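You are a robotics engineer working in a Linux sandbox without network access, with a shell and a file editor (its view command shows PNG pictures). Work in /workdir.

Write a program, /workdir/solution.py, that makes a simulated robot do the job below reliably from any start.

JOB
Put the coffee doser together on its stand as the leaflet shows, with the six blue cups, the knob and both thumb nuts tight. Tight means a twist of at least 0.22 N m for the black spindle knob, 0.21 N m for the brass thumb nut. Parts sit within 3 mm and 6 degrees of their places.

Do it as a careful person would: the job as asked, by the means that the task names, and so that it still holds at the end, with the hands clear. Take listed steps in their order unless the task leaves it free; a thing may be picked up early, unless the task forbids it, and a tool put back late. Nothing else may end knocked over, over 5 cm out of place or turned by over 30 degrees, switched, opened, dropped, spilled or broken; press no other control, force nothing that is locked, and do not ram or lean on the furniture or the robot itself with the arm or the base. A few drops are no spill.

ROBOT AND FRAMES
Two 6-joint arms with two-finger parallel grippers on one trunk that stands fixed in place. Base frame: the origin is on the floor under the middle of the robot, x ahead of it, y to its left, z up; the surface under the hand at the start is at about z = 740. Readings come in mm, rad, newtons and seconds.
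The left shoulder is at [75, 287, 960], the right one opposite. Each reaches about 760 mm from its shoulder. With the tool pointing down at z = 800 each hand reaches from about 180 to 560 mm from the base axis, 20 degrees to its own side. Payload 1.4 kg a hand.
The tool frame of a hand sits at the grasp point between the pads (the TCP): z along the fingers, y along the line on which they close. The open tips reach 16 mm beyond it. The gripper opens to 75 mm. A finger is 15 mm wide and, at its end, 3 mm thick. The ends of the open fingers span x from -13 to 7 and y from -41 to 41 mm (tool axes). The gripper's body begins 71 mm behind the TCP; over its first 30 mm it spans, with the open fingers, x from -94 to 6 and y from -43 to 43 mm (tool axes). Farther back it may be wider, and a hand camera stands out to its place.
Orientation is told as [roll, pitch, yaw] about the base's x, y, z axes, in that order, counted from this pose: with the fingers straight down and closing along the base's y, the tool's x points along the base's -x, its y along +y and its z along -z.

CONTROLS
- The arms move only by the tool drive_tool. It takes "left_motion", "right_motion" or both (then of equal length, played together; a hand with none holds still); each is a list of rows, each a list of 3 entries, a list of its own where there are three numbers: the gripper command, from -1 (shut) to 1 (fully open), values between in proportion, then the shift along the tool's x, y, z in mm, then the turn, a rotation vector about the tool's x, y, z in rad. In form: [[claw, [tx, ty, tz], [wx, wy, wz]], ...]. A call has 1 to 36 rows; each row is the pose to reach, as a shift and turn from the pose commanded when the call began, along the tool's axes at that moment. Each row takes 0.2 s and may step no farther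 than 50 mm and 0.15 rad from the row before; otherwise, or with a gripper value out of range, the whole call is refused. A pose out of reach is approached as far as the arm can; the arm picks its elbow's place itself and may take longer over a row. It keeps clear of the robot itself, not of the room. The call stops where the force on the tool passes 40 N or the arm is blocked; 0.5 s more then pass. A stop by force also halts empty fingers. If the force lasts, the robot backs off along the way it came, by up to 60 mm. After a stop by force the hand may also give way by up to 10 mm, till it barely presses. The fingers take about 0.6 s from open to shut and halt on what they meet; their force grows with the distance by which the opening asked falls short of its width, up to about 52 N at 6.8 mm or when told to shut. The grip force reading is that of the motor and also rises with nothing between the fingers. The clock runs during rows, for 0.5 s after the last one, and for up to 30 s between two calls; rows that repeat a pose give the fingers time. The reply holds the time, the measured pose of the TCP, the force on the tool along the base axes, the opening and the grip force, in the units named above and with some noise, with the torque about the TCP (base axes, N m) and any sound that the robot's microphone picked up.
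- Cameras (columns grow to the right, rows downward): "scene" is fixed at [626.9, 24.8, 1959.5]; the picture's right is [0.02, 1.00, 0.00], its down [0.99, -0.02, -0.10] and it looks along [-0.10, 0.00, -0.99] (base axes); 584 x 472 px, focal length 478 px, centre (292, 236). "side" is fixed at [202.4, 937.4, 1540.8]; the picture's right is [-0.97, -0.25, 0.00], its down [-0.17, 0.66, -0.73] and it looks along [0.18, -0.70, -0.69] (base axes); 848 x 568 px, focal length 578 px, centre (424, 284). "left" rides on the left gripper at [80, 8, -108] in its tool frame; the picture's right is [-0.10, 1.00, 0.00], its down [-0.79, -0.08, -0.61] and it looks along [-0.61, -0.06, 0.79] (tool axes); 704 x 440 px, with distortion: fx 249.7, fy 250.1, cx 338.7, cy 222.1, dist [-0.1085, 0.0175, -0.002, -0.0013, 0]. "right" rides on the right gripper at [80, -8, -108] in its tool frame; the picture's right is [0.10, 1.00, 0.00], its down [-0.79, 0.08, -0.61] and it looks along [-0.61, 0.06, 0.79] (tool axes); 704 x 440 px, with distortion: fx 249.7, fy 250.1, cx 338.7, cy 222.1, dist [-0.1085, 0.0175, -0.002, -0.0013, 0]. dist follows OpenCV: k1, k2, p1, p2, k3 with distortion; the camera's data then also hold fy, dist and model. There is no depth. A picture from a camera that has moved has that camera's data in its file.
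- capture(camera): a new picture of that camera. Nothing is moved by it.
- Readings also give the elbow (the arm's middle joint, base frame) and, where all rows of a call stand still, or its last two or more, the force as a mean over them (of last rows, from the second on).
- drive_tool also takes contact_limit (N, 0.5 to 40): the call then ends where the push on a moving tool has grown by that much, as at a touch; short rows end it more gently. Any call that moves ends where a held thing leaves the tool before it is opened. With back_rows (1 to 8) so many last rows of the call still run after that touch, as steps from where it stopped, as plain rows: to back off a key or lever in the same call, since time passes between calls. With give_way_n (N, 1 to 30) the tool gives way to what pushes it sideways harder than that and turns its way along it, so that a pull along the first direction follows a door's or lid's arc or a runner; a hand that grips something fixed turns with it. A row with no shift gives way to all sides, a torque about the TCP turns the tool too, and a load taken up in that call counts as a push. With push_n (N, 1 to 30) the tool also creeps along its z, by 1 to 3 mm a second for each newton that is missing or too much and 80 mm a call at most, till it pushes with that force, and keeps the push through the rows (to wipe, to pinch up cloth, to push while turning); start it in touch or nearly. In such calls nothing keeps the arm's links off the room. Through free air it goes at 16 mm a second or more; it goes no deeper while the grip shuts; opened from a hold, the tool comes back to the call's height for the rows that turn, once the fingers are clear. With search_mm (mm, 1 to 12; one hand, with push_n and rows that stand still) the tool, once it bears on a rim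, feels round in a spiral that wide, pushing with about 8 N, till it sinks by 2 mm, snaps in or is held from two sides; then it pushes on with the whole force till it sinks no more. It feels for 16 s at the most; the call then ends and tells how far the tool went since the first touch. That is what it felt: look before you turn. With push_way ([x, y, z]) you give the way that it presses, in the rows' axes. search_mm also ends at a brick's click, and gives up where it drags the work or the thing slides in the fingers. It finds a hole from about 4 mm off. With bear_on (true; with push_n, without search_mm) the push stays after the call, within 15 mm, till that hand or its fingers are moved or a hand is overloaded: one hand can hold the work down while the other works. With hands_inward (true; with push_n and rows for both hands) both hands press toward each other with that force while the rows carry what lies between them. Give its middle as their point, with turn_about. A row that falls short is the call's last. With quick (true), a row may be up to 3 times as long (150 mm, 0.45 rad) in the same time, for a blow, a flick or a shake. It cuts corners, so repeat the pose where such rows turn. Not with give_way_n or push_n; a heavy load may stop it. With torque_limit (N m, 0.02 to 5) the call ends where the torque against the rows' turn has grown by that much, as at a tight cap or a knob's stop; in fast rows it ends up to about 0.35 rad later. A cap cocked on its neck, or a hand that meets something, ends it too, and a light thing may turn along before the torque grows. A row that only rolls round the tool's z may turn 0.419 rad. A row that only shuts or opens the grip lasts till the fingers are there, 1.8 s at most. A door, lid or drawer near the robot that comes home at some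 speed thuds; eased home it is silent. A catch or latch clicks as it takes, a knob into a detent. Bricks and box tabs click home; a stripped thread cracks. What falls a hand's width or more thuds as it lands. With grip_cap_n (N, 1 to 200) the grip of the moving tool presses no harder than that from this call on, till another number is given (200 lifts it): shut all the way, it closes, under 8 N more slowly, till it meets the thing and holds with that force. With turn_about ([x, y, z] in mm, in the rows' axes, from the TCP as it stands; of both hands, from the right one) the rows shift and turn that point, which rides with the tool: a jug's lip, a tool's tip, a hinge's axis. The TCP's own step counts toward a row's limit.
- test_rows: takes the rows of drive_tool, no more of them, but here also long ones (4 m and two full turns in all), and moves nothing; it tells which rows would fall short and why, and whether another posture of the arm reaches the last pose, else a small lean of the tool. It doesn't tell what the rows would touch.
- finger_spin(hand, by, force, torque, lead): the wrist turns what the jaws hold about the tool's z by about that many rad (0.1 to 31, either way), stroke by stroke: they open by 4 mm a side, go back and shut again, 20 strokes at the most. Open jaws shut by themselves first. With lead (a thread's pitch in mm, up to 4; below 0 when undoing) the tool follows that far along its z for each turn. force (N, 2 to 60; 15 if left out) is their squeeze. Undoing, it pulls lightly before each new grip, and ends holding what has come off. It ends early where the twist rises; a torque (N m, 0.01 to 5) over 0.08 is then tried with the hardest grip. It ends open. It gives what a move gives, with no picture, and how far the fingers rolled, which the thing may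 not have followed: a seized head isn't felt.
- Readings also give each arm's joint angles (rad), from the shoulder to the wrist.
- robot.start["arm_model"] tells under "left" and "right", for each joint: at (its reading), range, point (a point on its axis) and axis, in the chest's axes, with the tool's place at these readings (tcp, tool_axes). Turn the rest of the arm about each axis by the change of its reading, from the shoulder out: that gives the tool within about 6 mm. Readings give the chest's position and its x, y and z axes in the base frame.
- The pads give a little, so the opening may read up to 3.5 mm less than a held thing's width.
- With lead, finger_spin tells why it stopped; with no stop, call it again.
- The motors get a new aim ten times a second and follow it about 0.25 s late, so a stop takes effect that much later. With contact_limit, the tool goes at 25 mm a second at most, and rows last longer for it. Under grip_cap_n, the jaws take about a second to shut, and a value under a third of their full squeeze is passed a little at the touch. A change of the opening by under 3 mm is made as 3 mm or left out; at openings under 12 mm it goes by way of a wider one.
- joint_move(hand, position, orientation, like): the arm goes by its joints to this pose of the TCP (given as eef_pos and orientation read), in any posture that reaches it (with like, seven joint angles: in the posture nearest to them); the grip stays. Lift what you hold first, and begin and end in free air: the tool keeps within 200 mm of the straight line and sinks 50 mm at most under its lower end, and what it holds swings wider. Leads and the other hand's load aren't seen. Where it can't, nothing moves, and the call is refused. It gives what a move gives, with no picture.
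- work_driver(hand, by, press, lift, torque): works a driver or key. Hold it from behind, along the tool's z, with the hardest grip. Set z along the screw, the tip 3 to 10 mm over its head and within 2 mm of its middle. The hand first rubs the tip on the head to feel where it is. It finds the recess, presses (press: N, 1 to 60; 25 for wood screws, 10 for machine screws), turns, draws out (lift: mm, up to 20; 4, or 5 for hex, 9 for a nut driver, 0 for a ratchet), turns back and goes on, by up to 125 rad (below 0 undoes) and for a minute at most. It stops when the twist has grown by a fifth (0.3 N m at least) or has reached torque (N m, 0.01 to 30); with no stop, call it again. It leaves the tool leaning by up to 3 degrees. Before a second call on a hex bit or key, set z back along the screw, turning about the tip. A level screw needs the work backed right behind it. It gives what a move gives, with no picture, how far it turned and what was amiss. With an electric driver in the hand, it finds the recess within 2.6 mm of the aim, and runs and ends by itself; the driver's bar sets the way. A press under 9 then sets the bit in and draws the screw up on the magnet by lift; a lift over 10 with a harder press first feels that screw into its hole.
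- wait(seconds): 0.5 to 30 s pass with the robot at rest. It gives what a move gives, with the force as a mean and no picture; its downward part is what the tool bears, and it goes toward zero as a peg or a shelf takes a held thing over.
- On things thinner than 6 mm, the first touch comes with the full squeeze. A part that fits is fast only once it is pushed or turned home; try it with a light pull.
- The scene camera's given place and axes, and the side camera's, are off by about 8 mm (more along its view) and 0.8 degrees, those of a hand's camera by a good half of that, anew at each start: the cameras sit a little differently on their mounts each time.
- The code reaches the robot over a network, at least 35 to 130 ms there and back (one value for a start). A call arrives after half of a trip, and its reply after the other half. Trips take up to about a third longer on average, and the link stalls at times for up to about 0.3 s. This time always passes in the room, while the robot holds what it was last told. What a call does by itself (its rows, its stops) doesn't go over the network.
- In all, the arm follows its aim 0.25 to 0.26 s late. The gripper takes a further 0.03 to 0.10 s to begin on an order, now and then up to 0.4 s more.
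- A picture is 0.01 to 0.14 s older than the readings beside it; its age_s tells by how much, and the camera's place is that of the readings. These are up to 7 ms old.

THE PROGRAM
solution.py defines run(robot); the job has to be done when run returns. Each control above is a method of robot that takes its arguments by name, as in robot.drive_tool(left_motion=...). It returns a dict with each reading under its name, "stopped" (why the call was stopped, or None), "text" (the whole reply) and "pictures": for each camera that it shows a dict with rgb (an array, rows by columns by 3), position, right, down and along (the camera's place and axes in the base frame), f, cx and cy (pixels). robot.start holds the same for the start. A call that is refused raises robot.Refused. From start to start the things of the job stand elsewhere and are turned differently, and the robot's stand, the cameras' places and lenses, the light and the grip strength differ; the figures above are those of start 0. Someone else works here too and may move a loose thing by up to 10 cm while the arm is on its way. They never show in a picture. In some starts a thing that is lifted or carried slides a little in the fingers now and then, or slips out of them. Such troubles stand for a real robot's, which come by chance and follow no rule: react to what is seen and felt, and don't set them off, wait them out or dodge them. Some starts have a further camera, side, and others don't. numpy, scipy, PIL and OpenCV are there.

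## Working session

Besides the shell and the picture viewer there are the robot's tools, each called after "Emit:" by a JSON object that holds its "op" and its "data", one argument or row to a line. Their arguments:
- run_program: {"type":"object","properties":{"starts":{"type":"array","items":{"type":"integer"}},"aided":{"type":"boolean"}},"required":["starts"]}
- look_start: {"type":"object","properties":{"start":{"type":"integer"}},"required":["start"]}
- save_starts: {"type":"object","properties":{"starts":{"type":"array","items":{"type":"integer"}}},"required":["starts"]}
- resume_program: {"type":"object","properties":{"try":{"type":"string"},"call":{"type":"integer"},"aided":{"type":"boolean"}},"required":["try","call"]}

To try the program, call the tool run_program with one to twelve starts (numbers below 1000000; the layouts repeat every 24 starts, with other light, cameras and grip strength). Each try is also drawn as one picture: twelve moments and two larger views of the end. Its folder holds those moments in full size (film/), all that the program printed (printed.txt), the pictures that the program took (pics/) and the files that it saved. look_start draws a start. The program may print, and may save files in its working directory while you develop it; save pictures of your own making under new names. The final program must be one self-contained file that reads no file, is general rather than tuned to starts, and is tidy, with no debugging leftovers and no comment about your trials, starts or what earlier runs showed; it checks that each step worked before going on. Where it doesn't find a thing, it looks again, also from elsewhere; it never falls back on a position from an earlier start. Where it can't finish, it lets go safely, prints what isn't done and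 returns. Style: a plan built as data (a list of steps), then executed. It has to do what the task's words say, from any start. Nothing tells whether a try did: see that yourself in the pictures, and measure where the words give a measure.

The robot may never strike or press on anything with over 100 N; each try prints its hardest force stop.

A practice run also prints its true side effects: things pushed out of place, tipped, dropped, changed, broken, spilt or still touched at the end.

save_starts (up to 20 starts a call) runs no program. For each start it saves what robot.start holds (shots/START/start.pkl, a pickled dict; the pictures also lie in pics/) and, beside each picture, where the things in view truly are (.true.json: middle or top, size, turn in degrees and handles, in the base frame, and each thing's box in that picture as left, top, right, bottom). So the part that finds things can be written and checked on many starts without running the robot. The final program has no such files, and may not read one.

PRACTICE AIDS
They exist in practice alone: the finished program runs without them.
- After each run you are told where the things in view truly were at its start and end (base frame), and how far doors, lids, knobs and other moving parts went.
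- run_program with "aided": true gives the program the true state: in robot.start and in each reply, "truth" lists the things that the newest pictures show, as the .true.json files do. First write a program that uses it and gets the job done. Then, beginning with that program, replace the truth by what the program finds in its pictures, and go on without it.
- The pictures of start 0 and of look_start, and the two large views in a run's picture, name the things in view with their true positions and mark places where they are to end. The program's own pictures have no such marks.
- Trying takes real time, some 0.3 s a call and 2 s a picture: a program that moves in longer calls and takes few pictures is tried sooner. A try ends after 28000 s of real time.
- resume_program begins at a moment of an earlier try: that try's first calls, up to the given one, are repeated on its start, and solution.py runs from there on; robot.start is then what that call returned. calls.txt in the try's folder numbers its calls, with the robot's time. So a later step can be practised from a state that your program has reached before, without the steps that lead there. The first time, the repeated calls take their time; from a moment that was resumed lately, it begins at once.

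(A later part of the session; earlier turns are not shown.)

```bash
cd /workdir; cat src/f_bench.py src/g_planner.py
```

```text
# ---------------------------------------------------------------- looking at the bench

WORK_AREA = (150, 860, -620, 690)
SURE = {'stand': 1.2, 'leaflet': 1.0, 'holder': 1.75, 'hopper': 1.3}
DOUBTS = {'loose': spread(3, 3, 0, 0, 0, 0.04), 'placed': spread(0.4, 0.4, 0.3, 0.003, 0.003, 0.02),
          'held': spread(0.8, 0.8, 0.8, 0.015, 0.015, 0.02)}
SLIDE = spread(5, 0.5, 5, 0.01, 0.1, 0.01)
ASTRAY = spread(10, 10, 10, 0.035, 0.035, 0.02)
Fit = namedtuple('Fit', 'quality camera poses support information')


def sure(name):
    """The score from which such a thing counts as seen."""
    return SURE.get(name, 1.8)


class Bench:
    """What is known of the things on the table, and the ways of finding it out."""

    def __init__(self, robot):
        self.robot, self.things, self.table_colours = robot, [], {}
        self.arms = [Arm(robot, hand) for hand in SIDE]
        self.scene_pose, self.doubted, self.attempt = None, set(), 0

    def all(self, name, state=None):
        return [thing for thing in self.things if thing.name == name and state in (None, thing.state)]

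    def one(self, name):
        return self.all(name)[0]

    def others(self, thing):
        return [other for other in self.things if other is not thing]

    def picture(self, camera):
        view = View(self.robot.capture(camera=camera)['pictures'][camera])
        view.table_colour = self.table_colours.get(camera)
        return view

    # ---- the scene camera

    def overview(self):
        view = self.picture('scene')
        if self.scene_pose is None:
            view.table_colour = self.table_colours['scene'] = view.measure_table()
        else:
            view.pose = self.scene_pose
            known = [thing for thing in self.things if thing.name in GRIPS or thing.name == 'stand']
            adjust(view, known, {}, spread(4, 4, 4, 0.004, 0.004, 0.004), (2, 1.5, 1, 1))
        self.scene_pose = view.pose
        return view

    def find(self, view, name, spots, count=1, without=None):
        """Things of this kind that the picture shows on the table, besides the known ones."""
        things = self.others(without)
        rest, yaws = shift(z=TABLE), [0.0]
        if name == 'leaflet':
            rest, yaws = rest @ turn(0, np.pi / 2), np.arange(-12, 13, 3) * DEG
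        elif name == 'stand':
            yaws = np.arange(-8, 9, 4) * DEG
        elif name == 'bridge':
            yaws = np.arange(0, 180, 6) * DEG
        found = search(view, name, rest, spots, yaws, things, 3 if name == 'hopper' else count)
        if name == 'hopper' and not self.all('holder'):
            hints = found + search(view, 'holder', rest, spots, yaws, things, 3)
            found += [self.hopper_in_holder(view, origin(hint.pose), things) for _, hint in hints]
        found.sort(key=lambda f: -f[0])
        print('   find', name, [(round(float(s), 2), origin(t.pose).round(1).tolist()) for s, t in found[:count + 1]])  #dbg
        return [thing for score, thing in found[:count] if score > sure(name)]

    def hopper_in_holder(self, view, place, things):
        """The hopper and the holder under it show only dimly, so they are scored together."""
        hopper = Thing('hopper', shift(*place[:2], TABLE + 6))
        score = polish(view, hopper, things, False)
        holder = Thing('holder', upright(*origin(hopper.pose)[:2], TABLE, yaw_of(self.one('stand').pose)))
        return score + polish(view, holder, things, False) - 0.8, hopper

    def take_stock(self, view, area=WORK_AREA):
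        """Looks for whatever is still missing."""
        for name, kind in KINDS.items():
            if len(self.all(name)) < kind.count:
                spots = grid(*area, 7 if name in ('bridge', 'leaflet') else 4)
                self.things += self.find(view, name, spots, kind.count - len(self.all(name)))

    def survey(self):
        """Follows the loose things in a picture of the scene, forgets those that are gone and looks for them anew."""
        view = self.overview()
        for thing in [thing for thing in self.things if thing.state == 'loose']:
            probe = Thing(thing.name, thing.pose)
            if polish(view, probe, self.others(thing), False) < sure(thing.name) - 0.25:
                print('   gone', thing.name, origin(thing.pose))  #dbg
                self.things.remove(thing)
            elif norm(origin(probe.pose) - origin(thing.pose)) > 5:
                thing.pose = probe.pose
        self.take_stock(view)
        return view

    # ---- the hands' cameras

    def hand_view(self, arm):
        view = self.picture(arm.hand)
        view.mount, view.gap, view.pose = arm.mount, arm.gap, arm.pose() @ arm.mount
        return view

    def shows(self, view, thing):
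        """Whether the picture shows the thing where it is thought to be; None if too little of it is in sight."""
        things = self.others(thing)
        if len(visible_edges(view, thing, things)[0]) < 0.3 * len(visible_edges(view, thing, None)[0]) + 4:
            return None
        found = share(adjust(view, [thing], {}, STILL, (1,), things)[0], [thing])
        score = likeness(view, thing, np.zeros((1, 3)), things)[0] + 3 * found
        if score < 2.6: print('   shows', thing.name, round(score, 2), round(found, 2))  #dbg
        return bool(score > (1.7 if thing.name == 'hopper' else 2.25))

    def follow_slide(self, arm, view):
        """Finds the held thing anew if it has slid between the pads."""
        tool, fits = view.pose @ inv(arm.mount), []
        axes = np.kron(np.eye(2), tool[:3, :3])
        arm.held.pose = tool @ inv(arm.hold)
        for move in (np.eye(4), lock_on(view, [arm.held], tool, axes @ SLIDE @ axes.T)):
            probe = Thing(arm.held.name, move @ arm.held.pose)
            fits.append((share(adjust(view, [probe], {probe: DOUBTS['held']}, STILL, (2, 1.5, 1, 1))[0], [probe]), probe.pose))
        print('   slide', fits[0][0], fits[1][0], between(fits[0][1], fits[1][1]) * [1, 1, 1, 1e3, 1e3, 1e3]) if fits[1][0] > fits[0][0] + 0.03 else 0  #dbg
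        if fits[1][0] > fits[0][0] + 0.08:
            arm.hold = inv(fits[1][1]) @ tool

    def fit_view(self, arm, view, doubts, doubt):
        """Fits the camera and the things near it to the picture, and leaves all as it was."""
        camera = view.pose
        near = [thing for thing in self.things if thing.name not in ('leaflet', 'platform', 'holder')
                and norm(thing.middle() - origin(camera)) < 330 + 2 * thing.size]
        doubts = {**{thing: DOUBTS[thing.state] for thing in near if thing.state in DOUBTS}, **doubts}
        before = {thing: thing.pose for thing in near}
        if doubt[3:, 3:].trace() > 0.02 ** 2:
            view.pose = inv(lock_on(view, [thing for thing in near if thing is not arm.held], camera, doubt)) @ camera
        if arm.held:
            arm.held.pose = view.pose @ inv(arm.mount) @ inv(arm.hold)
        support, information = adjust(view, near, doubts, doubt, others=[t for t in self.things if t not in near])
        firm = [thing for thing in near if thing.state in ('fixed', 'placed') and thing in support]
        quality = share(support, firm) if sum(len(support[thing]) for thing in firm) > 80 else None
        fit = Fit(quality, view.pose, {thing: thing.pose for thing in support}, support, information)
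        view.pose = camera
        for thing in near:
            thing.pose = before[thing]
        return fit

    def look(self, arm, doubts=None, view=None):
        """Takes a picture with the hand's camera and learns from it the hand's pose and those of the things in sight."""
        for patient in (True, False):
            view, doubt = view or self.hand_view(arm), arm.camera_doubt()
            if arm.held:
                self.follow_slide(arm, view)
            fit = self.fit_view(arm, view, doubts or {}, doubt)
            if fit.quality is not None and fit.quality < 0.55:
                wide = self.fit_view(arm, view, doubts or {}, doubt + ASTRAY)
                print('   wide', fit.quality, wide.quality)  #dbg
                fit = wide if (wide.quality or 0) > fit.quality + 0.06 else fit
            surprise = between(view.pose, fit.camera)
            if not patient or surprise @ np.linalg.solve(doubt + ASTRAY / 16, surprise) < 16:
                break
            print('   surprise', surprise * [1, 1, 1, 1e3, 1e3, 1e3])  #dbg
            arm.rest(3.0)
            view = None
        predicted = view.pose  #dbg
        view.pose, view.support = fit.camera, fit.support
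        seen = [thing for thing in fit.poses if share(fit.support, [thing]) > (0.3 if thing.name == 'hopper' else 0.4)]
        for thing in seen:
            thing.pose = fit.poses[thing]
        if arm.held in seen:
            arm.hold = inv(arm.held.pose) @ view.pose @ inv(arm.mount)
        if any(thing is not arm.held for thing in seen):
            arm.learn(view.pose, fit.information)
        DEBUG.look(self, arm, view, predicted)  #dbg
        return view


# ---------------------------------------------------------------- keeping clear of things

def hand_cloud(arm, opening, step):
    """Points on the hand in its tool frame, and the room that each of them needs."""
    if step not in SURFACES:
        SURFACES[step] = (np.vstack([hull.surface(step) for hull in FINGER]),
                          np.vstack([hull.surface(2.5 * step) for hull in BODY]))
    finger, body = SURFACES[step]
    camera = origin(arm.mount) - 6 * arm.mount[:3, 2]
    stalk = segment(camera, (0, 0, -150), 12)[0]
    points = np.vstack([apply(f, finger) for f in finger_frames(opening)] + [body, stalk, [camera]])
    return points, np.r_[np.tile(3 * ramp(finger[:, 2], -10, -50), 2), [5] * len(body), [11] * len(stalk), 18]


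SURFACES = {}


def clearance(arm, q, opening, things, step=4.0, carried=None):
    """How near the arm comes to the table and to each of the things at each of these readings."""
    points, room = hand_cloud(arm, opening, step)
    if carried is not None:
        points, room = np.vstack([points, carried]), np.r_[room, np.zeros(len(carried))]
    tool = arm.pose_at(q)
    read, joints, _ = chain(arm.side, q)
    shares = np.linspace(0, 1, 4)[:, None]
    links = [joints[:, k, None] + shares * (joints[:, k + 1, None] - joints[:, k, None]) * 0.8 ** (k == 2) for k in (2, 3)]
    points = np.concatenate([apply(tool, points), apply(tool @ inv(read), np.concatenate(links, 1))], 1)
    room = np.r_[room, [45] * 8]
    gaps = [(points[..., 2] - TABLE - room).min(1)]
    for thing in things:
        P, distance = thing.local(points), np.full(points.shape[:2], 60.0)
        near = (P[..., 2] < thing.high + 30 + room) & (norm(P[..., :2]) < thing.reach + 30 + room)
        if near.any():
            P[..., 2] = np.where(P[..., 2] > thing.low, np.maximum(P[..., 2], thing.waist), P[..., 2])
            distance[near] = np.min([solid.distance(P[near]) for solid in thing.solids], 0) - room[np.nonzero(near)[1]]
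        gaps.append(np.minimum(distance.min(1), 30) - (10 if thing.name in ('platform', 'leaflet') else 0))
    return np.array(gaps).T


def within_reach(arm, T, margin=0.06):
    """The pose, drawn toward the shoulder as far as the arm needs."""
    inward = unit((shoulder(arm.side) - origin(T)) * [1, 1, 0])
    poses = shift(*(np.arange(0, 400, 4)[:, None] * inward).T) @ T
    fits = arm.margin(arm.joints_for(poses)) > margin
    return poses[fits.argmax()]


def route(arm, goal, things):
    """A path of readings to the goal that passes above all things."""
    start, end, routes = arm.pose(), arm.joints_for(goal), []
    carried = None
    if arm.held:
        carried = apply(inv(arm.hold), outline(arm.held.solids, UP * 1e4, 6.0)[0])
        carried = np.vstack([carried, apply(inv(arm.hold), outline(arm.held.solids, UP * -1e4, 6.0)[0])])
    things = [thing for thing in things if thing is not arm.held]
    hang = 50 if arm.held else 20
    lowest = 0 if norm((origin(goal) - origin(start))[:2]) < 60 else TABLE + 100 + hang
    for height in (lowest, 900, 930, 960, 990, 1020, 1060, 1100):
        tops = [arm.joints_for(within_reach(arm, shift(z=max(height - T[2, 3], 0)) @ T)) if T[2, 3] < height else q
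                for T, q in ((start, arm.q), (goal, end))]
        stops = np.array([arm.q, *tops, end])
        ends = between(arm.pose_at(stops[:-1]), arm.pose_at(stops[1:]))
        marks = np.r_[0, np.cumsum(np.maximum(norm(ends[:, :3]), 280 * norm(ends[:, 3:])) + 1e-6)]
        along = marks[-1] * eased(int(marks[-1] / 28) + 3)
        path = np.stack([np.interp(along, marks, joint) for joint in stops.T], 1)
        dense = np.vstack([arm.q, np.stack([(np.vstack([arm.q, path[:-1]]) + path) / 2, path], 1).reshape(-1, 6)])
        gaps = clearance(arm, dense, max(arm.gap, arm.opening), things, 8.0, carried)
        away = np.r_[0, np.c_[(np.r_[0, along[:-1]] + along) / 2, along].ravel()][:, None]
        wanted = np.minimum(np.minimum(gaps[0] - 2 + 0.2 * away, gaps[-1] - 2 + 0.2 * (marks[-1] - away)), 18)
        routes.append((min((gaps - wanted).min(), 1000 * joint_margin(stops[1:3]).min()), path))
        if routes[-1][0] >= 0:
            break
    lack, path = max(routes, key=lambda r: r[0])
    if lack < 0: print('   route lacks', lack)  #dbg
    if lack < -12:
        raise Trouble(f'the {arm.hand} arm has no free way')
    return path


# ---------------------------------------------------------------- choosing grasps

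# width: what the pads meet.  tip: the fingertips' height over the part's foot.  top: where the gripped face ends.
# room: how much wider the fingers pass.  mass is in kg.
# spots: the ways to grip, as x and y on the part, extra height, roll in degrees, and cost.
Grip = namedtuple('Grip', 'width tip top room mass spots')
CENTRE = [(0, 0, 0, 0, 0)]
GRIPS = {
    'plate': Grip(26.0, 12.5, 22.0, 9, 0.26, CENTRE),
    'rotor': Grip(37.8, 14.0, 36.0, 9, 0.33, CENTRE),
    'cup': Grip(32.8, 17.0, 36.0, 8, 0.02, CENTRE + [(0, 0, 10, 0, 1)]),
    'disc': Grip(31.4, 9.5, 24.0, 9, 0.26, CENTRE),
    'spacer': Grip(21.2, 20.0, 45.0, 9, 0.02, CENTRE + [(0, 0, 13, 0, 1)]),
    'knob': Grip(39.0, 7.0, 21.0, 11, 0.03, CENTRE + [(0, 0, 5, 0, 1)]),
    'bridge': Grip(46.2, 2.5, 12.0, 8, 0.3, [(x, 0, 0, roll, abs(x) / 25 + abs(roll) / 4)
                                              for x in (-45, -32, -20, 20) for roll in (-4, 0, 4)]),
    'nut': Grip(27.6, 3.5, 15.0, 10, 0.05, CENTRE + [(0, 0, 3, 0, 1)]),
    'hopper': Grip(3.0, 68.0, 84.0, 17, 0.05, [(0, 39, 0, 0, 0), (0, -39, 0, 0, 0)]),
    'lid': Grip(22.4, 15.0, 31.0, 10, 0.05, CENTRE + [(0, 0, 7, 0, 1)]),
}
LEANS = np.array([8, 16, 23, 30, 35, 40, 44, 48, 52, 56, 59, 62]) * DEG
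YAWS = np.arange(36) * 10 * DEG
Grasp = namedtuple('Grasp', 'cost thing arm hold goal')


def holds_of(name):
    """The tool's poses in the part's frame, by lean, spot and yaw."""
    grip, poses = GRIPS[name], []
    for lean, (x, y, z, roll, _) in product(LEANS, grip.spots):
        R = turn(0, roll * DEG) @ pointing(0, lean)
        lowest = min(apply(R @ finger, [PAD_BACK, TIP])[:, 2].min() for finger in finger_frames(grip.width))
        ahead, aside, _ = apply(R, [(-1, 0, 14.6 - (grip.top - grip.tip - z) / 2)])[0]
        poses.append(turn(2, YAWS) @ shift(x - ahead, y - aside, grip.tip + z - lowest) @ R)
    return np.reshape(poses, (len(LEANS), len(grip.spots), len(YAWS), 4, 4))


def hold_costs(arm, name):
    """What each hold costs in itself: infinite where the hand is in the part's way."""
    grip = GRIPS[name]
    costs = ((LEANS[:, None, None] - 20 * DEG) / (25 * DEG)) ** 2 + np.array(grip.spots)[:, 4:] + 0 * YAWS
    if name == 'bridge':
        costs[..., np.arange(36) % 18 > 0] = np.inf
    if name != 'hopper':
        points, room = hand_cloud(arm, grip.width + grip.room, 4.0)
        gaps = Thing(name, np.eye(4)).distance(apply(holds_of(name)[:, :, 0], points)) - room
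        costs[gaps.min(-1) < 0] = np.inf
    return costs


def reach_costs(arm, tools, rise):
    """What these poses cost the arm if it has to get so much higher too: infinite where it can't."""
    q = arm.joints_for(tools)
    margin = np.minimum(arm.margin(q), arm.margin(arm.joints_for(shift(z=rise) @ tools)) + 0.02)
    costs = 4 * np.exp(-np.maximum(margin, 0) / 0.12) + 0.5 * q[..., 5] ** 2 + 0.5 * (q[..., 4] - 1.57) ** 2
    return np.where(margin > 0.03, costs, np.inf)


def place_costs(arm, name, pose, things, rise, wanted=True):
    """What each hold costs with the part at this pose: infinite where it is out of reach or hits something."""
    tools, grip = pose @ holds_of(name), GRIPS[name]
    costs = np.where(wanted, reach_costs(arm, tools, rise), np.inf)
    fits = np.isfinite(costs)
    if fits.any():
        near = [thing for thing in things if norm(thing.middle() - origin(pose)) < thing.size + 300]
        gaps = clearance(arm, arm.joints_for(tools[fits]), grip.width + grip.room, near)
        crowding = 4 * np.exp(-gaps[:, 1:] / 3).sum(1) + 2 * np.exp(-gaps[:, 0] / 3)
        costs[fits] += np.where(gaps.min(1) > 0.5, crowding, np.inf)
    return costs


def turned_costs(costs):
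    """The costs of the holds for each turn of the part in place."""
    return np.array([np.roll(costs, -k, -1) for k in range(len(YAWS))])


def like_turns(name):
    """For each turn of a part: 0 if it leaves the part looking the same, else infinite."""
    return np.where(np.arange(len(YAWS)) % (round(KINDS[name].period / YAWS[1]) or 1) == 0, 0, np.inf)


def best_grasp(thing, arm, at_start, at_goal, goal, turn_costs):
    """The cheapest hold that serves at both ends, where the part may end turned at these costs."""
    total = at_start + turned_costs(at_goal) + turn_costs[:, None, None, None]
    k, *index = np.unravel_index(total.argmin(), total.shape)
    return Grasp(total.min(), thing, arm, holds_of(thing.name)[tuple(index)], goal @ turn(2, YAWS[k]))


def free_spots(bench, view, thing):
    """Places on the table with room for the part, and what its nearness to other things costs there at each turn."""
    spots = np.vstack([grid(200, 640, -520, 560, 35), origin(thing.pose)[:2]])
    poses = shift(*spots.T, TABLE)[:, None] @ turn(2, YAWS if thing.name == 'bridge' else YAWS[:1])
    rim = outline(thing.solids, UP * 1e4, thing.size / 5)[0] * [1, 1, 0]
    points = apply(poses, np.vstack([rim, rim / 2, rim + 14 * unit(rim)]) + 2 * UP)
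    gaps = np.min([other.distance(points + UP * other.waist * (other.name == 'hopper')).min(-1)
                   for other in bench.others(thing)], 0)
    bare = (view.colour_score('table', view.pixels(points)) > 0.5) | (thing.distance(points) < 12)
    costs = np.where((gaps > 0) & (bare.mean(-1) > 0.95), 3 * np.exp(-gaps / 15), np.inf)
    return [(pose[0], cost + 0 * YAWS) for pose, cost in zip(poses, costs) if np.isfinite(cost).any()]


def best_stopover(bench, view, thing, at_start, at_goal):
    """The cheapest way to a place on the table from which the part can go to its goal in a new hold.

    `at_start` and `at_goal` hold each arm's costs; without `at_goal` any place will do."""
    name, holds = thing.name, holds_of(thing.name)

    def plan(pose, turn_costs, at_stop):
        if at_goal:
            turn_costs = turn_costs + np.min([(turned_costs(at_stop[arm]) + at_goal[arm]).min((1, 2, 3)) for arm in at_goal], 0)
        return min((best_grasp(thing, arm, at_start[arm], at_stop[arm], pose, turn_costs) for arm in at_start), key=cost_of)

    def roughly(spot):
        return plan(*spot, {arm: reach_costs(arm, spot[0] @ holds, 0) for arm in bench.arms}).cost

    plans = [plan(*spot, {arm: place_costs(arm, name, spot[0], bench.others(thing), 30) for arm in bench.arms})
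             for spot in sorted(free_spots(bench, view, thing), key=roughly)[:5]]
    return min(plans, key=cost_of, default=Grasp(np.inf, thing, None, None, None))


def cost_of(grasp):
    return grasp.cost
```

```bash
cd /workdir; cat src/h_skills.py src/i_handling.py src/j_screwing.py src/k_plan.py
```

```text
# ---------------------------------------------------------------- getting about and getting ready

def parking_pose(arm):
    return shift(*shoulder(arm.side)) @ turn(2, arm.side * 83 * DEG) @ shift(260, 0, 70) @ pointing(0, 12 * DEG)


def parked(arm):
    return norm(origin(arm.pose()) - origin(parking_pose(arm))) < 60


def park(bench, arm):
    if not parked(arm):
        arm.drive(route(arm, parking_pose(arm), bench.things))


def travel(bench, arm, goal):
    for other in bench.arms:
        if other is not arm:
            park(bench, other)
    arm.drive(route(arm, goal, bench.things))


def clear_view(bench):
    """A picture of the scene with both arms out of the way."""
    for arm in bench.arms:
        park(bench, arm)
    return bench.overview()


def hunt(bench, name):
    """Looks for a missing part with the scene camera, then with the hands' cameras from over the table."""
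    for arm in bench.arms:
        park(bench, arm)
    bench.survey()
    for arm, yaw in product(bench.arms, (-45, -10, 25)):
        if bench.all(name, 'loose'):
            return
        arm.opening = OPEN
        pose = upright(*shoulder(arm.side), arm.side * yaw * DEG) @ shift(400, 0, 50) @ pointing(0, 12 * DEG)
        travel(bench, arm, within_reach(arm, pose, 0.2))
        x, y, _ = origin(pose)
        bench.things += bench.find(bench.look(arm), name, grid(max(x - 250, 170), x + 330, y - 280, y + 280, 4))
    if not bench.all(name, 'loose'):
        raise Trouble(f'the {name} is nowhere to be seen')


def calibrate(bench, arm):
    """Looks at the stand from several postures, to learn where the camera sits and how the arm's readings err."""
    stand = origin(bench.one('stand').pose)
    towards = np.arctan2(*(stand - shoulder(arm.side))[1::-1])
    for i, (ahead, aside, height, yaw, lean) in enumerate([
            (-30, 0, 250, 0, 12), (-40, 90, 200, -35, 30), (-130, 0, 150, 0, 35), (-40, -90, 200, 35, 30),
            (-150, -120, 130, 50, 8), (-150, 120, 130, -50, 8), (20, 0, 190, 0, 42)]):
        pose = upright(*stand, towards) @ shift(ahead, aside, height) @ pointing(yaw * DEG, lean * DEG)
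        travel(bench, arm, within_reach(arm, pose, 0.2 if i else 0.3))
        view = None
        if i == 0:
            arm.rest(1.5)
            view = bench.hand_view(arm)
            arm.mount = view.mount = find_mount(view, arm.mount)
            view.pose = arm.pose() @ arm.mount
            print('   mount', between(nominal_mount(arm.side), arm.mount) * [1, 1, 1, 1e3, 1e3, 1e3])  #dbg
        view = bench.look(arm, view=view)
        if i == 0:
            bench.table_colours[arm.hand] = view.measure_table(bench.things)


def prepare(bench):
    bench.things = [Thing('platform', np.eye(4))]
    for arm in bench.arms:
        park(bench, arm)
        arm.anchor()
    bench.scene_pose = None
    bench.take_stock(bench.overview())
    if not bench.all('stand'):
        raise Trouble('the stand is nowhere to be seen')
    for arm in bench.arms[::-1]:
        calibrate(bench, arm)
    bench.one('platform').pose = shift(*np.mean([arm.flaws[24:26] for arm in bench.arms], 0))
    DEBUG.save(bench, 'ready')  #dbg


# ---------------------------------------------------------------- taking and placing

SLANTS = np.array([0, 4, 8, 12, 16, 20]) * DEG
NO_PUSH = np.zeros(6)


def raised(T, height):
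    return shift(z=height) @ T


def part_pose(arm):
    return arm.pose() @ inv(arm.hold)


def misfit(arm, goal):
    return between(goal, part_pose(arm))


def over(thing, hold, height):
    """The tool's pose with the fingertips so high over the part's top."""
    return raised(thing.pose @ hold, thing.high - GRIPS[thing.name].tip + height)


def confirm(bench, view, thing):
    """Makes sure that the part and its neighbours stand where they are thought to."""
    for other in bench.things:
        near = norm(other.middle() - thing.middle()) < 70 + other.reach + thing.reach
        if other.state == 'loose' and near and other not in bench.doubted and bench.shows(view, other) is False:
            found = bench.find(view, other.name, origin(other.pose)[:2] + grid(-21, 21, -21, 21, 3), without=other)
            bench.doubted.add(other)
            if not found:
                raise Trouble(f'the {other.name} is not where it was')
            other.pose = shift(*(origin(found[0].pose) - origin(other.pose))[:2]) @ other.pose


def reach_for(bench, thing, arm, hold):
    """Brings the open fingers round the part."""
    grip, yaw = GRIPS[thing.name], yaw_of(thing.pose)
    arm.opening = min(grip.width + grip.room + 16, OPEN)
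    travel(bench, arm, within_reach(arm, over(thing, hold, 30)))
    confirm(bench, bench.look(arm), thing)
    if not thing.kind.period:
        thing.pose = thing.pose @ turn(2, yaw - yaw_of(thing.pose))
    above = within_reach(arm, over(thing, hold, 4), 0.02)
    path = [*arm.line(above, 12), *arm.line(raised(thing.pose @ hold, 1.5), 7, above)]
    arm.drive(path, grip.width + grip.room + 4)
    view = bench.look(arm, {thing: spread(1, 1, 0, 0, 0, 0.02)} if thing.state == 'loose' else None)
    if not thing.kind.period:
        thing.pose = thing.pose @ turn(2, yaw - yaw_of(thing.pose))
    arm.settle(thing.pose @ hold, apply(inv(hold), [(0, 0, grip.tip)])[0], 1.0, 3)
    print('   settle', between(arm.pose(), thing.pose @ hold) * [1, 1, 1, 1e3, 1e3, 1e3])  #dbg
    return view


def pick(bench, grasp):
    thing, arm, grip = grasp.thing, grasp.arm, GRIPS[grasp.thing.name]
    print('** pick', thing.name, origin(thing.pose), arm.hand, 'cost %.1f lean %.0f yaw %.0f -> %.0f' % (grasp.cost, np.degrees(np.arccos(-grasp.hold[2, 2])), wrap(yaw_of(thing.pose @ grasp.hold @ DOWN)) / DEG, wrap(yaw_of(grasp.goal @ grasp.hold @ DOWN)) / DEG), origin(grasp.hold), 'to', origin(grasp.goal), 'tilt %.0f t %.0f' % (tilt_of(grasp.goal) / DEG, bench.robot.t))  #dbg
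    reach_for(bench, thing, arm, grasp.hold)
    arm.set_fingers(0.0)
    print('   gap', arm.gap, arm.reply[arm.hand + '_grasp_force'])  #dbg
    if abs(arm.gap - grip.width + 1) > 5:
        raise Trouble(f'the fingers have missed the {thing.name}')
    thing.state, arm.held, arm.hold, arm.least_gap = 'held', thing, inv(thing.pose) @ arm.pose(), arm.gap - 6
    bench.look(arm)
    print('   hold', between(grasp.hold, arm.hold) * [1, 1, 1, 1e3, 1e3, 1e3])  #dbg
    arm.load = grip.mass
    arm.drive(arm.line(within_reach(arm, raised(arm.pose(), 45), 0.02), 10))


def bring(bench, arm, goal, mouth):
    """Carries the held part to just above the level, `mouth` mm over its goal, where it first meets something."""
    hold = arm.hold  #dbg
    travel(bench, arm, within_reach(arm, raised(goal, mouth + 18) @ arm.hold, 0.0))
    view = bench.look(arm)
    if bench.shows(view, arm.held) is False: print('   NOT SHOWN')  #dbg
    arm.drive(arm.line(raised(goal, mouth + 4) @ arm.hold, 5))
    bench.look(arm)
    print('   slid', between(hold, arm.hold) * [1, 1, 1, 1e3, 1e3, 1e3])  #dbg


def wiggle(arm, part, radius, twist, force, rows=20):
    """Presses the held part down while it circles round this pose and turns to and fro."""
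    u = np.arange(1, rows + 1) / rows
    a, size = 2 * np.pi * u * rows / 8, np.minimum(1.3 * u + 0.2, 1) * (u < 0.95)
    poses = shift(radius * size * np.cos(a), radius * size * np.sin(a)) @ part @ turn(2, twist * size * np.sin(0.7 * a))
    arm.drive(arm.joints_for(poses @ arm.hold), wrench=[0, 0, -force, 0, 0, 0])


def lower(bench, arm, goal, mouth, twist, within):
    """Lowers the held part into its place.  Where it hangs, it is wiggled, or lifted and set down a little aside."""
    aside, stuck, random = np.zeros(2), 0, np.random.default_rng(bench.attempt)
    while stuck < 18:
        miss = misfit(arm, goal)
        print('   at', miss[:3], miss[3:] * 1e3, arm.reply[arm.hand + '_ft_force'], arm.gap)  #dbg
        if miss[2] < within:
            return
        level = max(miss[2] - 10, -3)
        target = shift(*aside) @ goal @ turn(2, twist * np.sin(2.1 * stuck) * min(stuck / 4, 1))
        arm.drive(arm.line(raised(target, level) @ arm.hold, 3, raised(target, miss[2]) @ arm.hold), wrench=NO_PUSH)
        height = misfit(arm, goal)[2]
        if height < within or height - level < 4:
            aside = aside * 0.5
            continue
        bench.look(arm)
        stuck, miss = stuck + 1, misfit(arm, goal)
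        print('   stuck', miss * [1, 1, 1, 1e3, 1e3, 1e3], aside)  #dbg
        if miss[2] < within:
            return
        if stuck % 3 == 2:
            wiggle(arm, raised(goal, miss[2] - 1), 2.0 + 0.15 * stuck, twist, 1.5)
            if misfit(arm, goal)[2] < miss[2] - 2:
                continue
        aside = np.clip(aside - 0.5 * miss[:2], -2.5, 2.5) + random.normal(size=2) * min(0.15 * stuck, 1.0)
        arm.drive(arm.line(shift(*aside, miss[2] + 3) @ goal @ arm.hold, 3), wrench=NO_PUSH)
    arm.drive(arm.line(raised(goal, mouth + 15) @ arm.hold, 5), wrench=NO_PUSH)
    raise Trouble(f'the {arm.held.name} does not go in')


def let_go(arm, state):
    """Opens the fingers and draws them off the part."""
    thing, hold, grip = arm.held, arm.hold, GRIPS[arm.held.name]
    arm.load = 0.0
    arm.drive([arm.q], rest=0)
    thing.pose, thing.state, arm.held = part_pose(arm), state, None
    arm.set_fingers(grip.width + grip.room + 2)
    arm.drive(arm.line(within_reach(arm, over(thing, hold, 25), 0.02), 10))


def set_down(bench, arm, place):
    thing = arm.held
    bring(bench, arm, place, 4)
    arm.drive(arm.line(raised(place, -2.5) @ arm.hold, 2.5), wrench=NO_PUSH)
    print('   down', misfit(arm, place) * [1, 1, 1, 1e3, 1e3, 1e3])  #dbg
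    let_go(arm, 'loose')
    thing.pose = upright(*origin(thing.pose)[:2], TABLE, yaw_of(thing.pose))
    bench.look(arm)


def slanted(goal, mouth, slant):
    """Where a part that is out of reach when level is let go: tipped toward the robot, just caught on its rods."""
    return raised(goal, mouth - 8) @ turn(0, -slant) if slant else goal


def fetch(bench, name, goal, mouth):
    """Picks up such a part in a hold that serves at the goal, after a stop on the table if that is better."""
    for stops_left in (2, 1, 0):
        parts, grasps, at_goal = loose_parts(bench, name), [], {}
        own = {arm: hold_costs(arm, name) for arm in bench.arms}
        at_start = {part: {arm: own[arm] + place_costs(arm, name, part.pose, bench.others(part), 25, own[arm] < np.inf)
                           for arm in bench.arms} for part in parts}
        things = bench.others(parts[0]) if len(parts) == 1 else bench.things
        for slant, arm in product(SLANTS if name == 'bridge' else [0], bench.arms):
            end = slanted(goal, mouth, slant)
            costs = place_costs(arm, name, end, things, (8 if slant else mouth) + 8, own[arm] < np.inf) + slant / (2.5 * DEG)
            grasps += [best_grasp(part, arm, at_start[part][arm], costs, end, like_turns(name)) for part in parts]
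            costs = (turned_costs(costs) + like_turns(name)[:, None, None, None]).min(0) + own[arm]
            at_goal[arm] = np.minimum(costs, at_goal.get(arm, np.inf))
        grasp = min(grasps, key=cost_of)
        part = min(parts, key=lambda part: min(costs.min() for costs in at_start[part].values()))
        least = sum(min(costs.min() for costs in end.values()) for end in (at_start[part], at_goal)) + STOP_COST
        if stops_left and least + 2 < grasp.cost:
            stop = best_stopover(bench, clear_view(bench), part, at_start[part], at_goal)
            print('   direct %.1f stop %.1f' % (grasp.cost, stop.cost))  #dbg
            if stop.cost + STOP_COST < grasp.cost:
                pick(bench, stop)
                set_down(bench, stop.arm, stop.goal)
                continue
        if grasp.cost == np.inf:
            raise Trouble(f'no hand can take the {name} to its place')
        pick(bench, grasp)
        return grasp


STOP_COST = 3.0


def loose_parts(bench, name):
    if not bench.all(name, 'loose'):
        hunt(bench, name)
    return bench.all(name, 'loose')


def put_on(bench, step):
    """Puts a part on the stand.  Gives the part."""
    goal = bench.one('stand').pose @ step.place
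    grasp = fetch(bench, step.part, goal, step.mouth)
    arm, thing, level = grasp.arm, grasp.thing, tilt_of(grasp.goal) < DEG
    mouth = step.mouth if level else 8
    bring(bench, arm, grasp.goal, mouth)
    lower(bench, arm, grasp.goal, mouth, step.twist * DEG, step.within if level else 3.5)
    let_go(arm, 'placed')
    thing.pose = goal
    view = bench.look(arm, {thing: spread(0.7, 0.7, 1.5, 0.01, 0.01, 0.02)})
    print('   end', between(goal, thing.pose) * [1, 1, 1, 1e3, 1e3, 1e3], bench.shows(view, thing), DEBUG.truth(bench, thing.name)[:6])  #dbg
    return thing


# ---------------------------------------------------------------- screwing

PITCH = {'knob': 1.5, 'nut': 1.25}
TIGHT = 0.42        # N m as read: the twist asked for, with room for the friction in the readings


def best_stroke(bench, thing, seat):
    """The arm, the hold and the first and last yaw for long and easy strokes."""
    strokes = []
    for arm in bench.arms:
        costs = (hold_costs(arm, thing.name) + place_costs(arm, thing.name, seat, bench.others(thing), 15))[:, 0]
        for steps in range(2, 14):
            runs = np.array([np.roll(costs, k, -1) for k in range(steps + 1)])
            total = (runs.max(0) + runs.mean(0)) / 2 + 60 / steps
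            lean, first = np.unravel_index(total.argmin(), total.shape)
            strokes.append((total.min(), arm, holds_of(thing.name)[lean, 0, 0], YAWS[first], YAWS[first] - steps * YAWS[1]))
    cost, *stroke = min(strokes, key=lambda stroke: stroke[0])
    print('** stroke', stroke[0].hand, 'cost %.1f lean %.0f' % (cost, np.degrees(np.arccos(-stroke[1][2, 2]))), np.array(stroke[2:]) / DEG, 't', bench.robot.t)  #dbg
    if cost == np.inf:
        raise Trouble(f'no hand can turn the {thing.name}')
    return stroke


class Screwing:
    """Turns a knob or nut down stroke by stroke, about its own axis, with the hand leaning as its reach needs."""

    def __init__(self, bench, thing, seat):
        self.bench, self.thing, self.seat, self.grip = bench, thing, seat, GRIPS[thing.name]
        self.arm, self.hold, self.first, self.last = best_stroke(bench, thing, seat)
        self.height = max(between(seat, thing.pose)[2], 0)

    def tool(self, yaw, height):
        return self.seat @ upright(0, 0, height, yaw) @ self.hold

    def yaw(self):
        middle = (self.first + self.last) / 2
        return middle + wrap(yaw_of(inv(self.seat) @ self.arm.pose() @ inv(self.hold)) - middle)

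    def swing(self, start, end, step, drop=0.0):
        """The path of readings from one yaw to another, at about `step` rad a row."""
        u = eased(int(abs(end - start) / step) + 2)
        return self.arm.joints_for(self.tool(start + (end - start) * u, self.height - drop * u))

    def measure(self):
        self.thing.pose = raised(self.seat, self.height)
        self.bench.look(self.arm, {self.thing: spread(0.3, 0.3, 1.0, 0.005, 0.005, 0)})
        print('   height %.1f seen' % self.height, between(self.seat, self.thing.pose)[:3], misfit_tool(self))  #dbg
        self.height = max(between(self.seat, self.thing.pose)[2], 0)

    def turn_down(self):
        """One stroke.  Tells whether it met resistance."""
        lead = PITCH[self.thing.name] / (2 * np.pi)
        path = self.swing(self.first, self.last, 0.06 if self.height < 1.3 else 0.11, lead * (self.first - self.last))
        try:
            self.arm.drive(path, 0.0, [0, 0, -1, 0, 0, 0], rest=0, torque_limit=0.2)
            met = False
        except Trouble as e:
            print('   met', e)  #dbg
            met = True
        print('   stroke yaw %.0f gap %.1f' % (self.yaw() / DEG, self.arm.gap), self.arm.reply[self.arm.hand + '_ft_force'], self.arm.reply[self.arm.hand + '_moment'], misfit_tool(self))  #dbg
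        if self.arm.gap < self.grip.width - 7:
            raise Trouble(f'the fingers have missed the {self.thing.name}')
        self.height = max(self.height - lead * (self.first - self.yaw()), 0)
        return met

    def go_back(self):
        self.arm.drive(self.swing(self.yaw(), self.first, 0.11), self.grip.width + self.grip.room + 2, rest=1)

    def tighten(self):
        """Turns on in small steps and gives the twist that it ends with."""
        yaw, twists = self.first, []
        self.arm.set_fingers(0.0)
        while yaw > self.last and len(twists) < 20:
            yaw -= 2.5 * DEG
            self.arm.drive(self.arm.joints_for(self.tool(yaw, self.height)[None]), wrench=NO_PUSH, rest=3)
            twists.append(self.arm.reply[self.arm.hand + '_moment'][2])
            print('   twist', twists[-1], 'yaw %.1f' % ((self.yaw() - self.first) / DEG), (self.arm.aim - self.arm.q) * 1e3, self.arm.reply[self.arm.hand + '_ft_force'], self.arm.gap)  #dbg
            if twists[-1] > TIGHT or (len(twists) > 7 and twists[-1] < 0.17):
                break
        self.arm.drive([self.arm.q], wrench=NO_PUSH, rest=0)
        return np.mean(sorted(twists)[-2:])

    def run(self):
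        self.thing.pose = raised(self.seat, self.height)
        reach_for(self.bench, self.thing, self.arm, turn(2, self.first) @ self.hold)
        for count in range(1, int(12 * 2 * np.pi / (self.first - self.last))):
            met = self.turn_down()
            self.go_back()
            if met or count % 4 == 0:
                self.measure()
            if met and self.tighten() > TIGHT - 0.07:
                break
            if met:
                self.go_back()
        else:
            raise Trouble(f'the {self.thing.name} does not get tight')
        self.arm.set_fingers(self.grip.width + self.grip.room + 2)
        self.measure()
        self.arm.drive(self.arm.line(within_reach(self.arm, raised(self.arm.pose(), 40), 0.02), 10))
        if self.height > 2.5:
            raise Trouble(f'the {self.thing.name} is stuck above its seat')


def misfit_tool(s): return between(s.tool(s.yaw(), s.height), s.arm.pose()) * [1, 1, 1, 1e3, 1e3, 1e3]  #dbg
def screw_down(bench, step):
    seat = bench.one('stand').pose @ step.place
    thing = min(bench.all(step.part, 'placed'), key=lambda thing: norm(thing.middle() - origin(seat)))
    Screwing(bench, thing, seat).run()
    print('   tight', DEBUG.truth(bench, thing.name))  #dbg


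# ---------------------------------------------------------------- the plan

# place: where the part is to end, in the stand's frame.  mouth: how far over that it first meets something.
# twist: by how many degrees it is turned to and fro where it hangs.  within: how near its place it has to get.
Step = namedtuple('Step', 'action part place mouth twist within', defaults=(0, 0, 1.2))
PLAN = [
    Step(put_on, 'plate', upright(0, 0, 45), 84, 2),
    Step(put_on, 'rotor', upright(0, 0, 55), 74, 4),
    *[Step(put_on, 'cup', upright(*pocket, 55), 8) for pocket in POCKETS[[0, 1, 5, 2, 4, 3]]],
    Step(put_on, 'disc', upright(0, 0, 91), 38, 4),
    *[Step(put_on, 'spacer', upright(*post, 58), 70) for post in POSTS],
    Step(put_on, 'knob', upright(0, 0, 121), 8, 0, 4),
    Step(screw_down, 'knob', upright(0, 0, 115)),
    Step(put_on, 'bridge', upright(52, 0, 103, 90 * DEG), 25, 0.5),
    *[step for post in POSTS for step in (Step(put_on, 'nut', upright(*post, 121), 7, 0, 3),
                                          Step(screw_down, 'nut', upright(*post, 115)))],
    Step(put_on, 'hopper', upright(52, 0, 102), 13, 0, 2),
    Step(put_on, 'lid', upright(52, 0, 179), 7, 0, 2),
]


def recover(bench):
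    """Gets both hands empty and out of the way, and finds out how things stand."""
    for arm in bench.arms:
        if arm.held and not arm.grips():
            bench.things.remove(arm.held)
            arm.held, arm.load = None, 0.0
        if arm.held:
            put_aside(bench, arm)
        elif arm.opening < arm.gap + 3:
            arm.set_fingers(min(arm.gap + 12, OPEN))
        if not parked(arm):
            arm.drive(arm.line(within_reach(arm, raised(arm.pose(), 40), 0.02), 8))
    for arm in bench.arms:
        park(bench, arm)
        arm.anchor()
    bench.survey()


def put_aside(bench, arm):
    thing = arm.held
    thing.pose = part_pose(arm)
    hold = between(holds_of(thing.name), arm.hold)
    distance = norm(hold[..., :3]) + 100 * norm(hold[..., 3:])
    stop = best_stopover(bench, bench.overview(), thing, {arm: np.where(distance == distance.min(), 0, np.inf)}, None)
    if stop.cost == np.inf:
        raise Trouble(f'there is no room to put the {thing.name} down')
    set_down(bench, arm, stop.goal)


def attempt(bench, action, *arguments):
    """Tries an action a few times and tells whether it has worked."""
    for bench.attempt in range(5):
        try:
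            if bench.attempt:
                recover(bench)
            action(bench, *arguments)
            return True
        except Trouble as trouble:
            print('Trouble:', trouble)
    return False


def run(robot):
    bench, steps = Bench(robot), list(PLAN)
    if attempt(bench, prepare):
        while steps and attempt(bench, steps[0].action, steps[0]):
            steps.pop(0)
            DEBUG.save(bench, 's%02d' % (len(PLAN) - len(steps)))  #dbg
    attempt(bench, recover)
    for step in steps:
        print('Not done:', step.action.__name__.replace('_', ' '), 'the', step.part)
```

```bash
cd /workdir; cat dev/build.py dev/debug.py dev/ed.py tmp/full.py tmp/common.py
```

```text
import sys,glob
src=''.join(open(f).read() for f in sorted(glob.glob('/workdir/src/*.py')))
for extra in sys.argv[1:]: src+='\n\n'+open(extra).read()
open('/workdir/solution.py','w').write(src)
compile(src,'solution.py','exec')
import pickle,os,time,sys
np.set_printoptions(precision=1,suppress=True,linewidth=200)
class Counting:
    def __init__(s,robot): s._r=robot; s.n=0; s.start=robot.start; s.Refused=robot.Refused; s.truth=None; s.t=0
    def __getattr__(s,k):
        f=getattr(s._r,k)
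        def g(**kw):
            s.n+=1; r=f(**kw)
            if r.get('truth'): s.truth=r['truth']
            s.t=r.get('t',s.t)
            if k=='capture': s.pic=r['pictures'][kw['camera']]
            t=r.get('text','')
            odd=[l for l in t.split('\n') if l and not l.startswith(('t:','left_','right_','chest')) and 'joints allow' not in l]
            if odd and k!='capture': print('   [%d %s] %s'%(s.n,k,' | '.join(odd)[:400]))
            return r
        return g
class Debug:
    looks=[];drives=[]
    def drive(s,arm,start,path,wrench):
        s.drives.append(dict(n=arm.robot.n,hand=arm.hand,start=start,path=path,q=arm.q,aim=arm.aim,drag=arm.drag,load=arm.load,bias=arm.bias,wrench=wrench,F=np.r_[arm.reply[arm.hand+'_ft_force'],arm.reply[arm.hand+'_moment']],held=arm.held and arm.held.name))
        pickle.dump(s.drives,open('drives.pkl','wb'))
    def look(s,bench,arm,view,predicted):
        r=bench.robot; d=between(predicted,view.pose)
        sup=' '.join('%s%.2f'%(t.name[:3],v.mean()) for t,v in view.support.items() if t.state!='loose' or norm(t.middle()-origin(arm.pose()))<100)
        print('   look#%d %s d'%(r.n,arm.hand[0]),d[:3],d[3:]*1e3,sup)
        s.looks.append(dict(n=r.n,hand=arm.hand,pose=view.pose,mount=arm.mount,gap=arm.gap,q=arm.q,load=arm.load,things=[(t.name,t.pose,t.state) for t in bench.things],pic={k:v for k,v in r.pic.items() if k!='rgb'},truth=r.truth))
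        pickle.dump(s.looks,open('looks.pkl','wb'))
    def truth(s,bench,name):
        return [(t['centre'],t['yaw'],t['tilt']) for t in (bench.robot.truth or []) if name in t['name']]
    def save(s,bench,tag):
        robot=bench.robot
        bench.robot=None
        for a in bench.arms: a.robot=None
        try:
            import copyreg
            st=dict(things=[(t.name,t.pose,t.state) for t in bench.things],tc=bench.table_colours,sp=bench.scene_pose,arms=[{k:(bench.things.index(v) if k=='held' and v else v) for k,v in a.__dict__.items() if k not in('reply','robot')} for a in bench.arms],n=robot.n)
            pickle.dump(st,open('state_%s.pkl'%tag,'wb')); print('== state',tag,'call',robot.n,'t',robot.t)
        finally:
            bench.robot=robot
            for a in bench.arms: a.robot=robot
    def load(s,bench,st):
        bench.things=[]
        for n,p,state in st['things']:
            if n=='spindle': continue
            t=Thing(n,p);t.state=state;bench.things.append(t)
        bench.table_colours=st['tc']; bench.scene_pose=st.get('sp')
        for a,d in zip(bench.arms,st['arms']):
            a.__dict__.update(d)
            if d['held'] is not None: a.held=bench.things[d['held']]
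        bench.robot.n=st['n']
DEBUG=Debug()
def sub(p,*pairs):
    p='/workdir/'+p; s=open(p).read()
    for a,b in zip(pairs[::2],pairs[1::2]):
        assert s.count(a)==1,(p,s.count(a),a); s=s.replace(a,b)
    open(p,'w').write(s)
_run=run
def run(robot):
    import traceback
    out=sys.stdout; sys.stdout=open('log.txt','w',buffering=1); r=Counting(robot); t0=time.process_time()
    try: _run(r)
    except Exception: traceback.print_exc(file=sys.stdout); raise
    finally:
        print('END t',r.t,'calls',r.n,'cpu',time.process_time()-t0); sys.stdout=out
        print(''.join(l for l in open('log.txt') if l.startswith(('Trouble','Not done','END')))[:900])
def grab(bench,thing,goal,mouth):
    g=choose(bench,thing,goal,mouth+20)
    print('**',thing.name,g.arm.hand,'cost %.1f lean %.0f yaw %.0f -> %.0f'%(g.cost,np.degrees(np.arccos(-g.hold[2,2])),wrap(yaw_of(thing.pose@g.hold@DOWN))/DEG,wrap(yaw_of(g.goal@g.hold@DOWN))/DEG))
    pick(bench,thing,g); bring(bench,g.arm,g.goal,mouth); return g
def fit(bench,thing,goal,mouth,twist=0):
    g=grab(bench,thing,goal,mouth); lower(bench,g.arm,g.goal,twist); let_go(bench,g.arm,'placed')
    thing.pose=goal
    bench.look(g.arm); print('   end',between(goal,thing.pose)*[1,1,1,1e3,1e3,1e3],DEBUG.truth(bench,thing.name)[:6])

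def resume(robot,run,tag):
    bench=Bench(Counting(robot)); DEBUG.load(bench,pickle.load(open('/workdir/runs/%s/state_%s.pkl'%(run,tag),'rb'))); return bench
```

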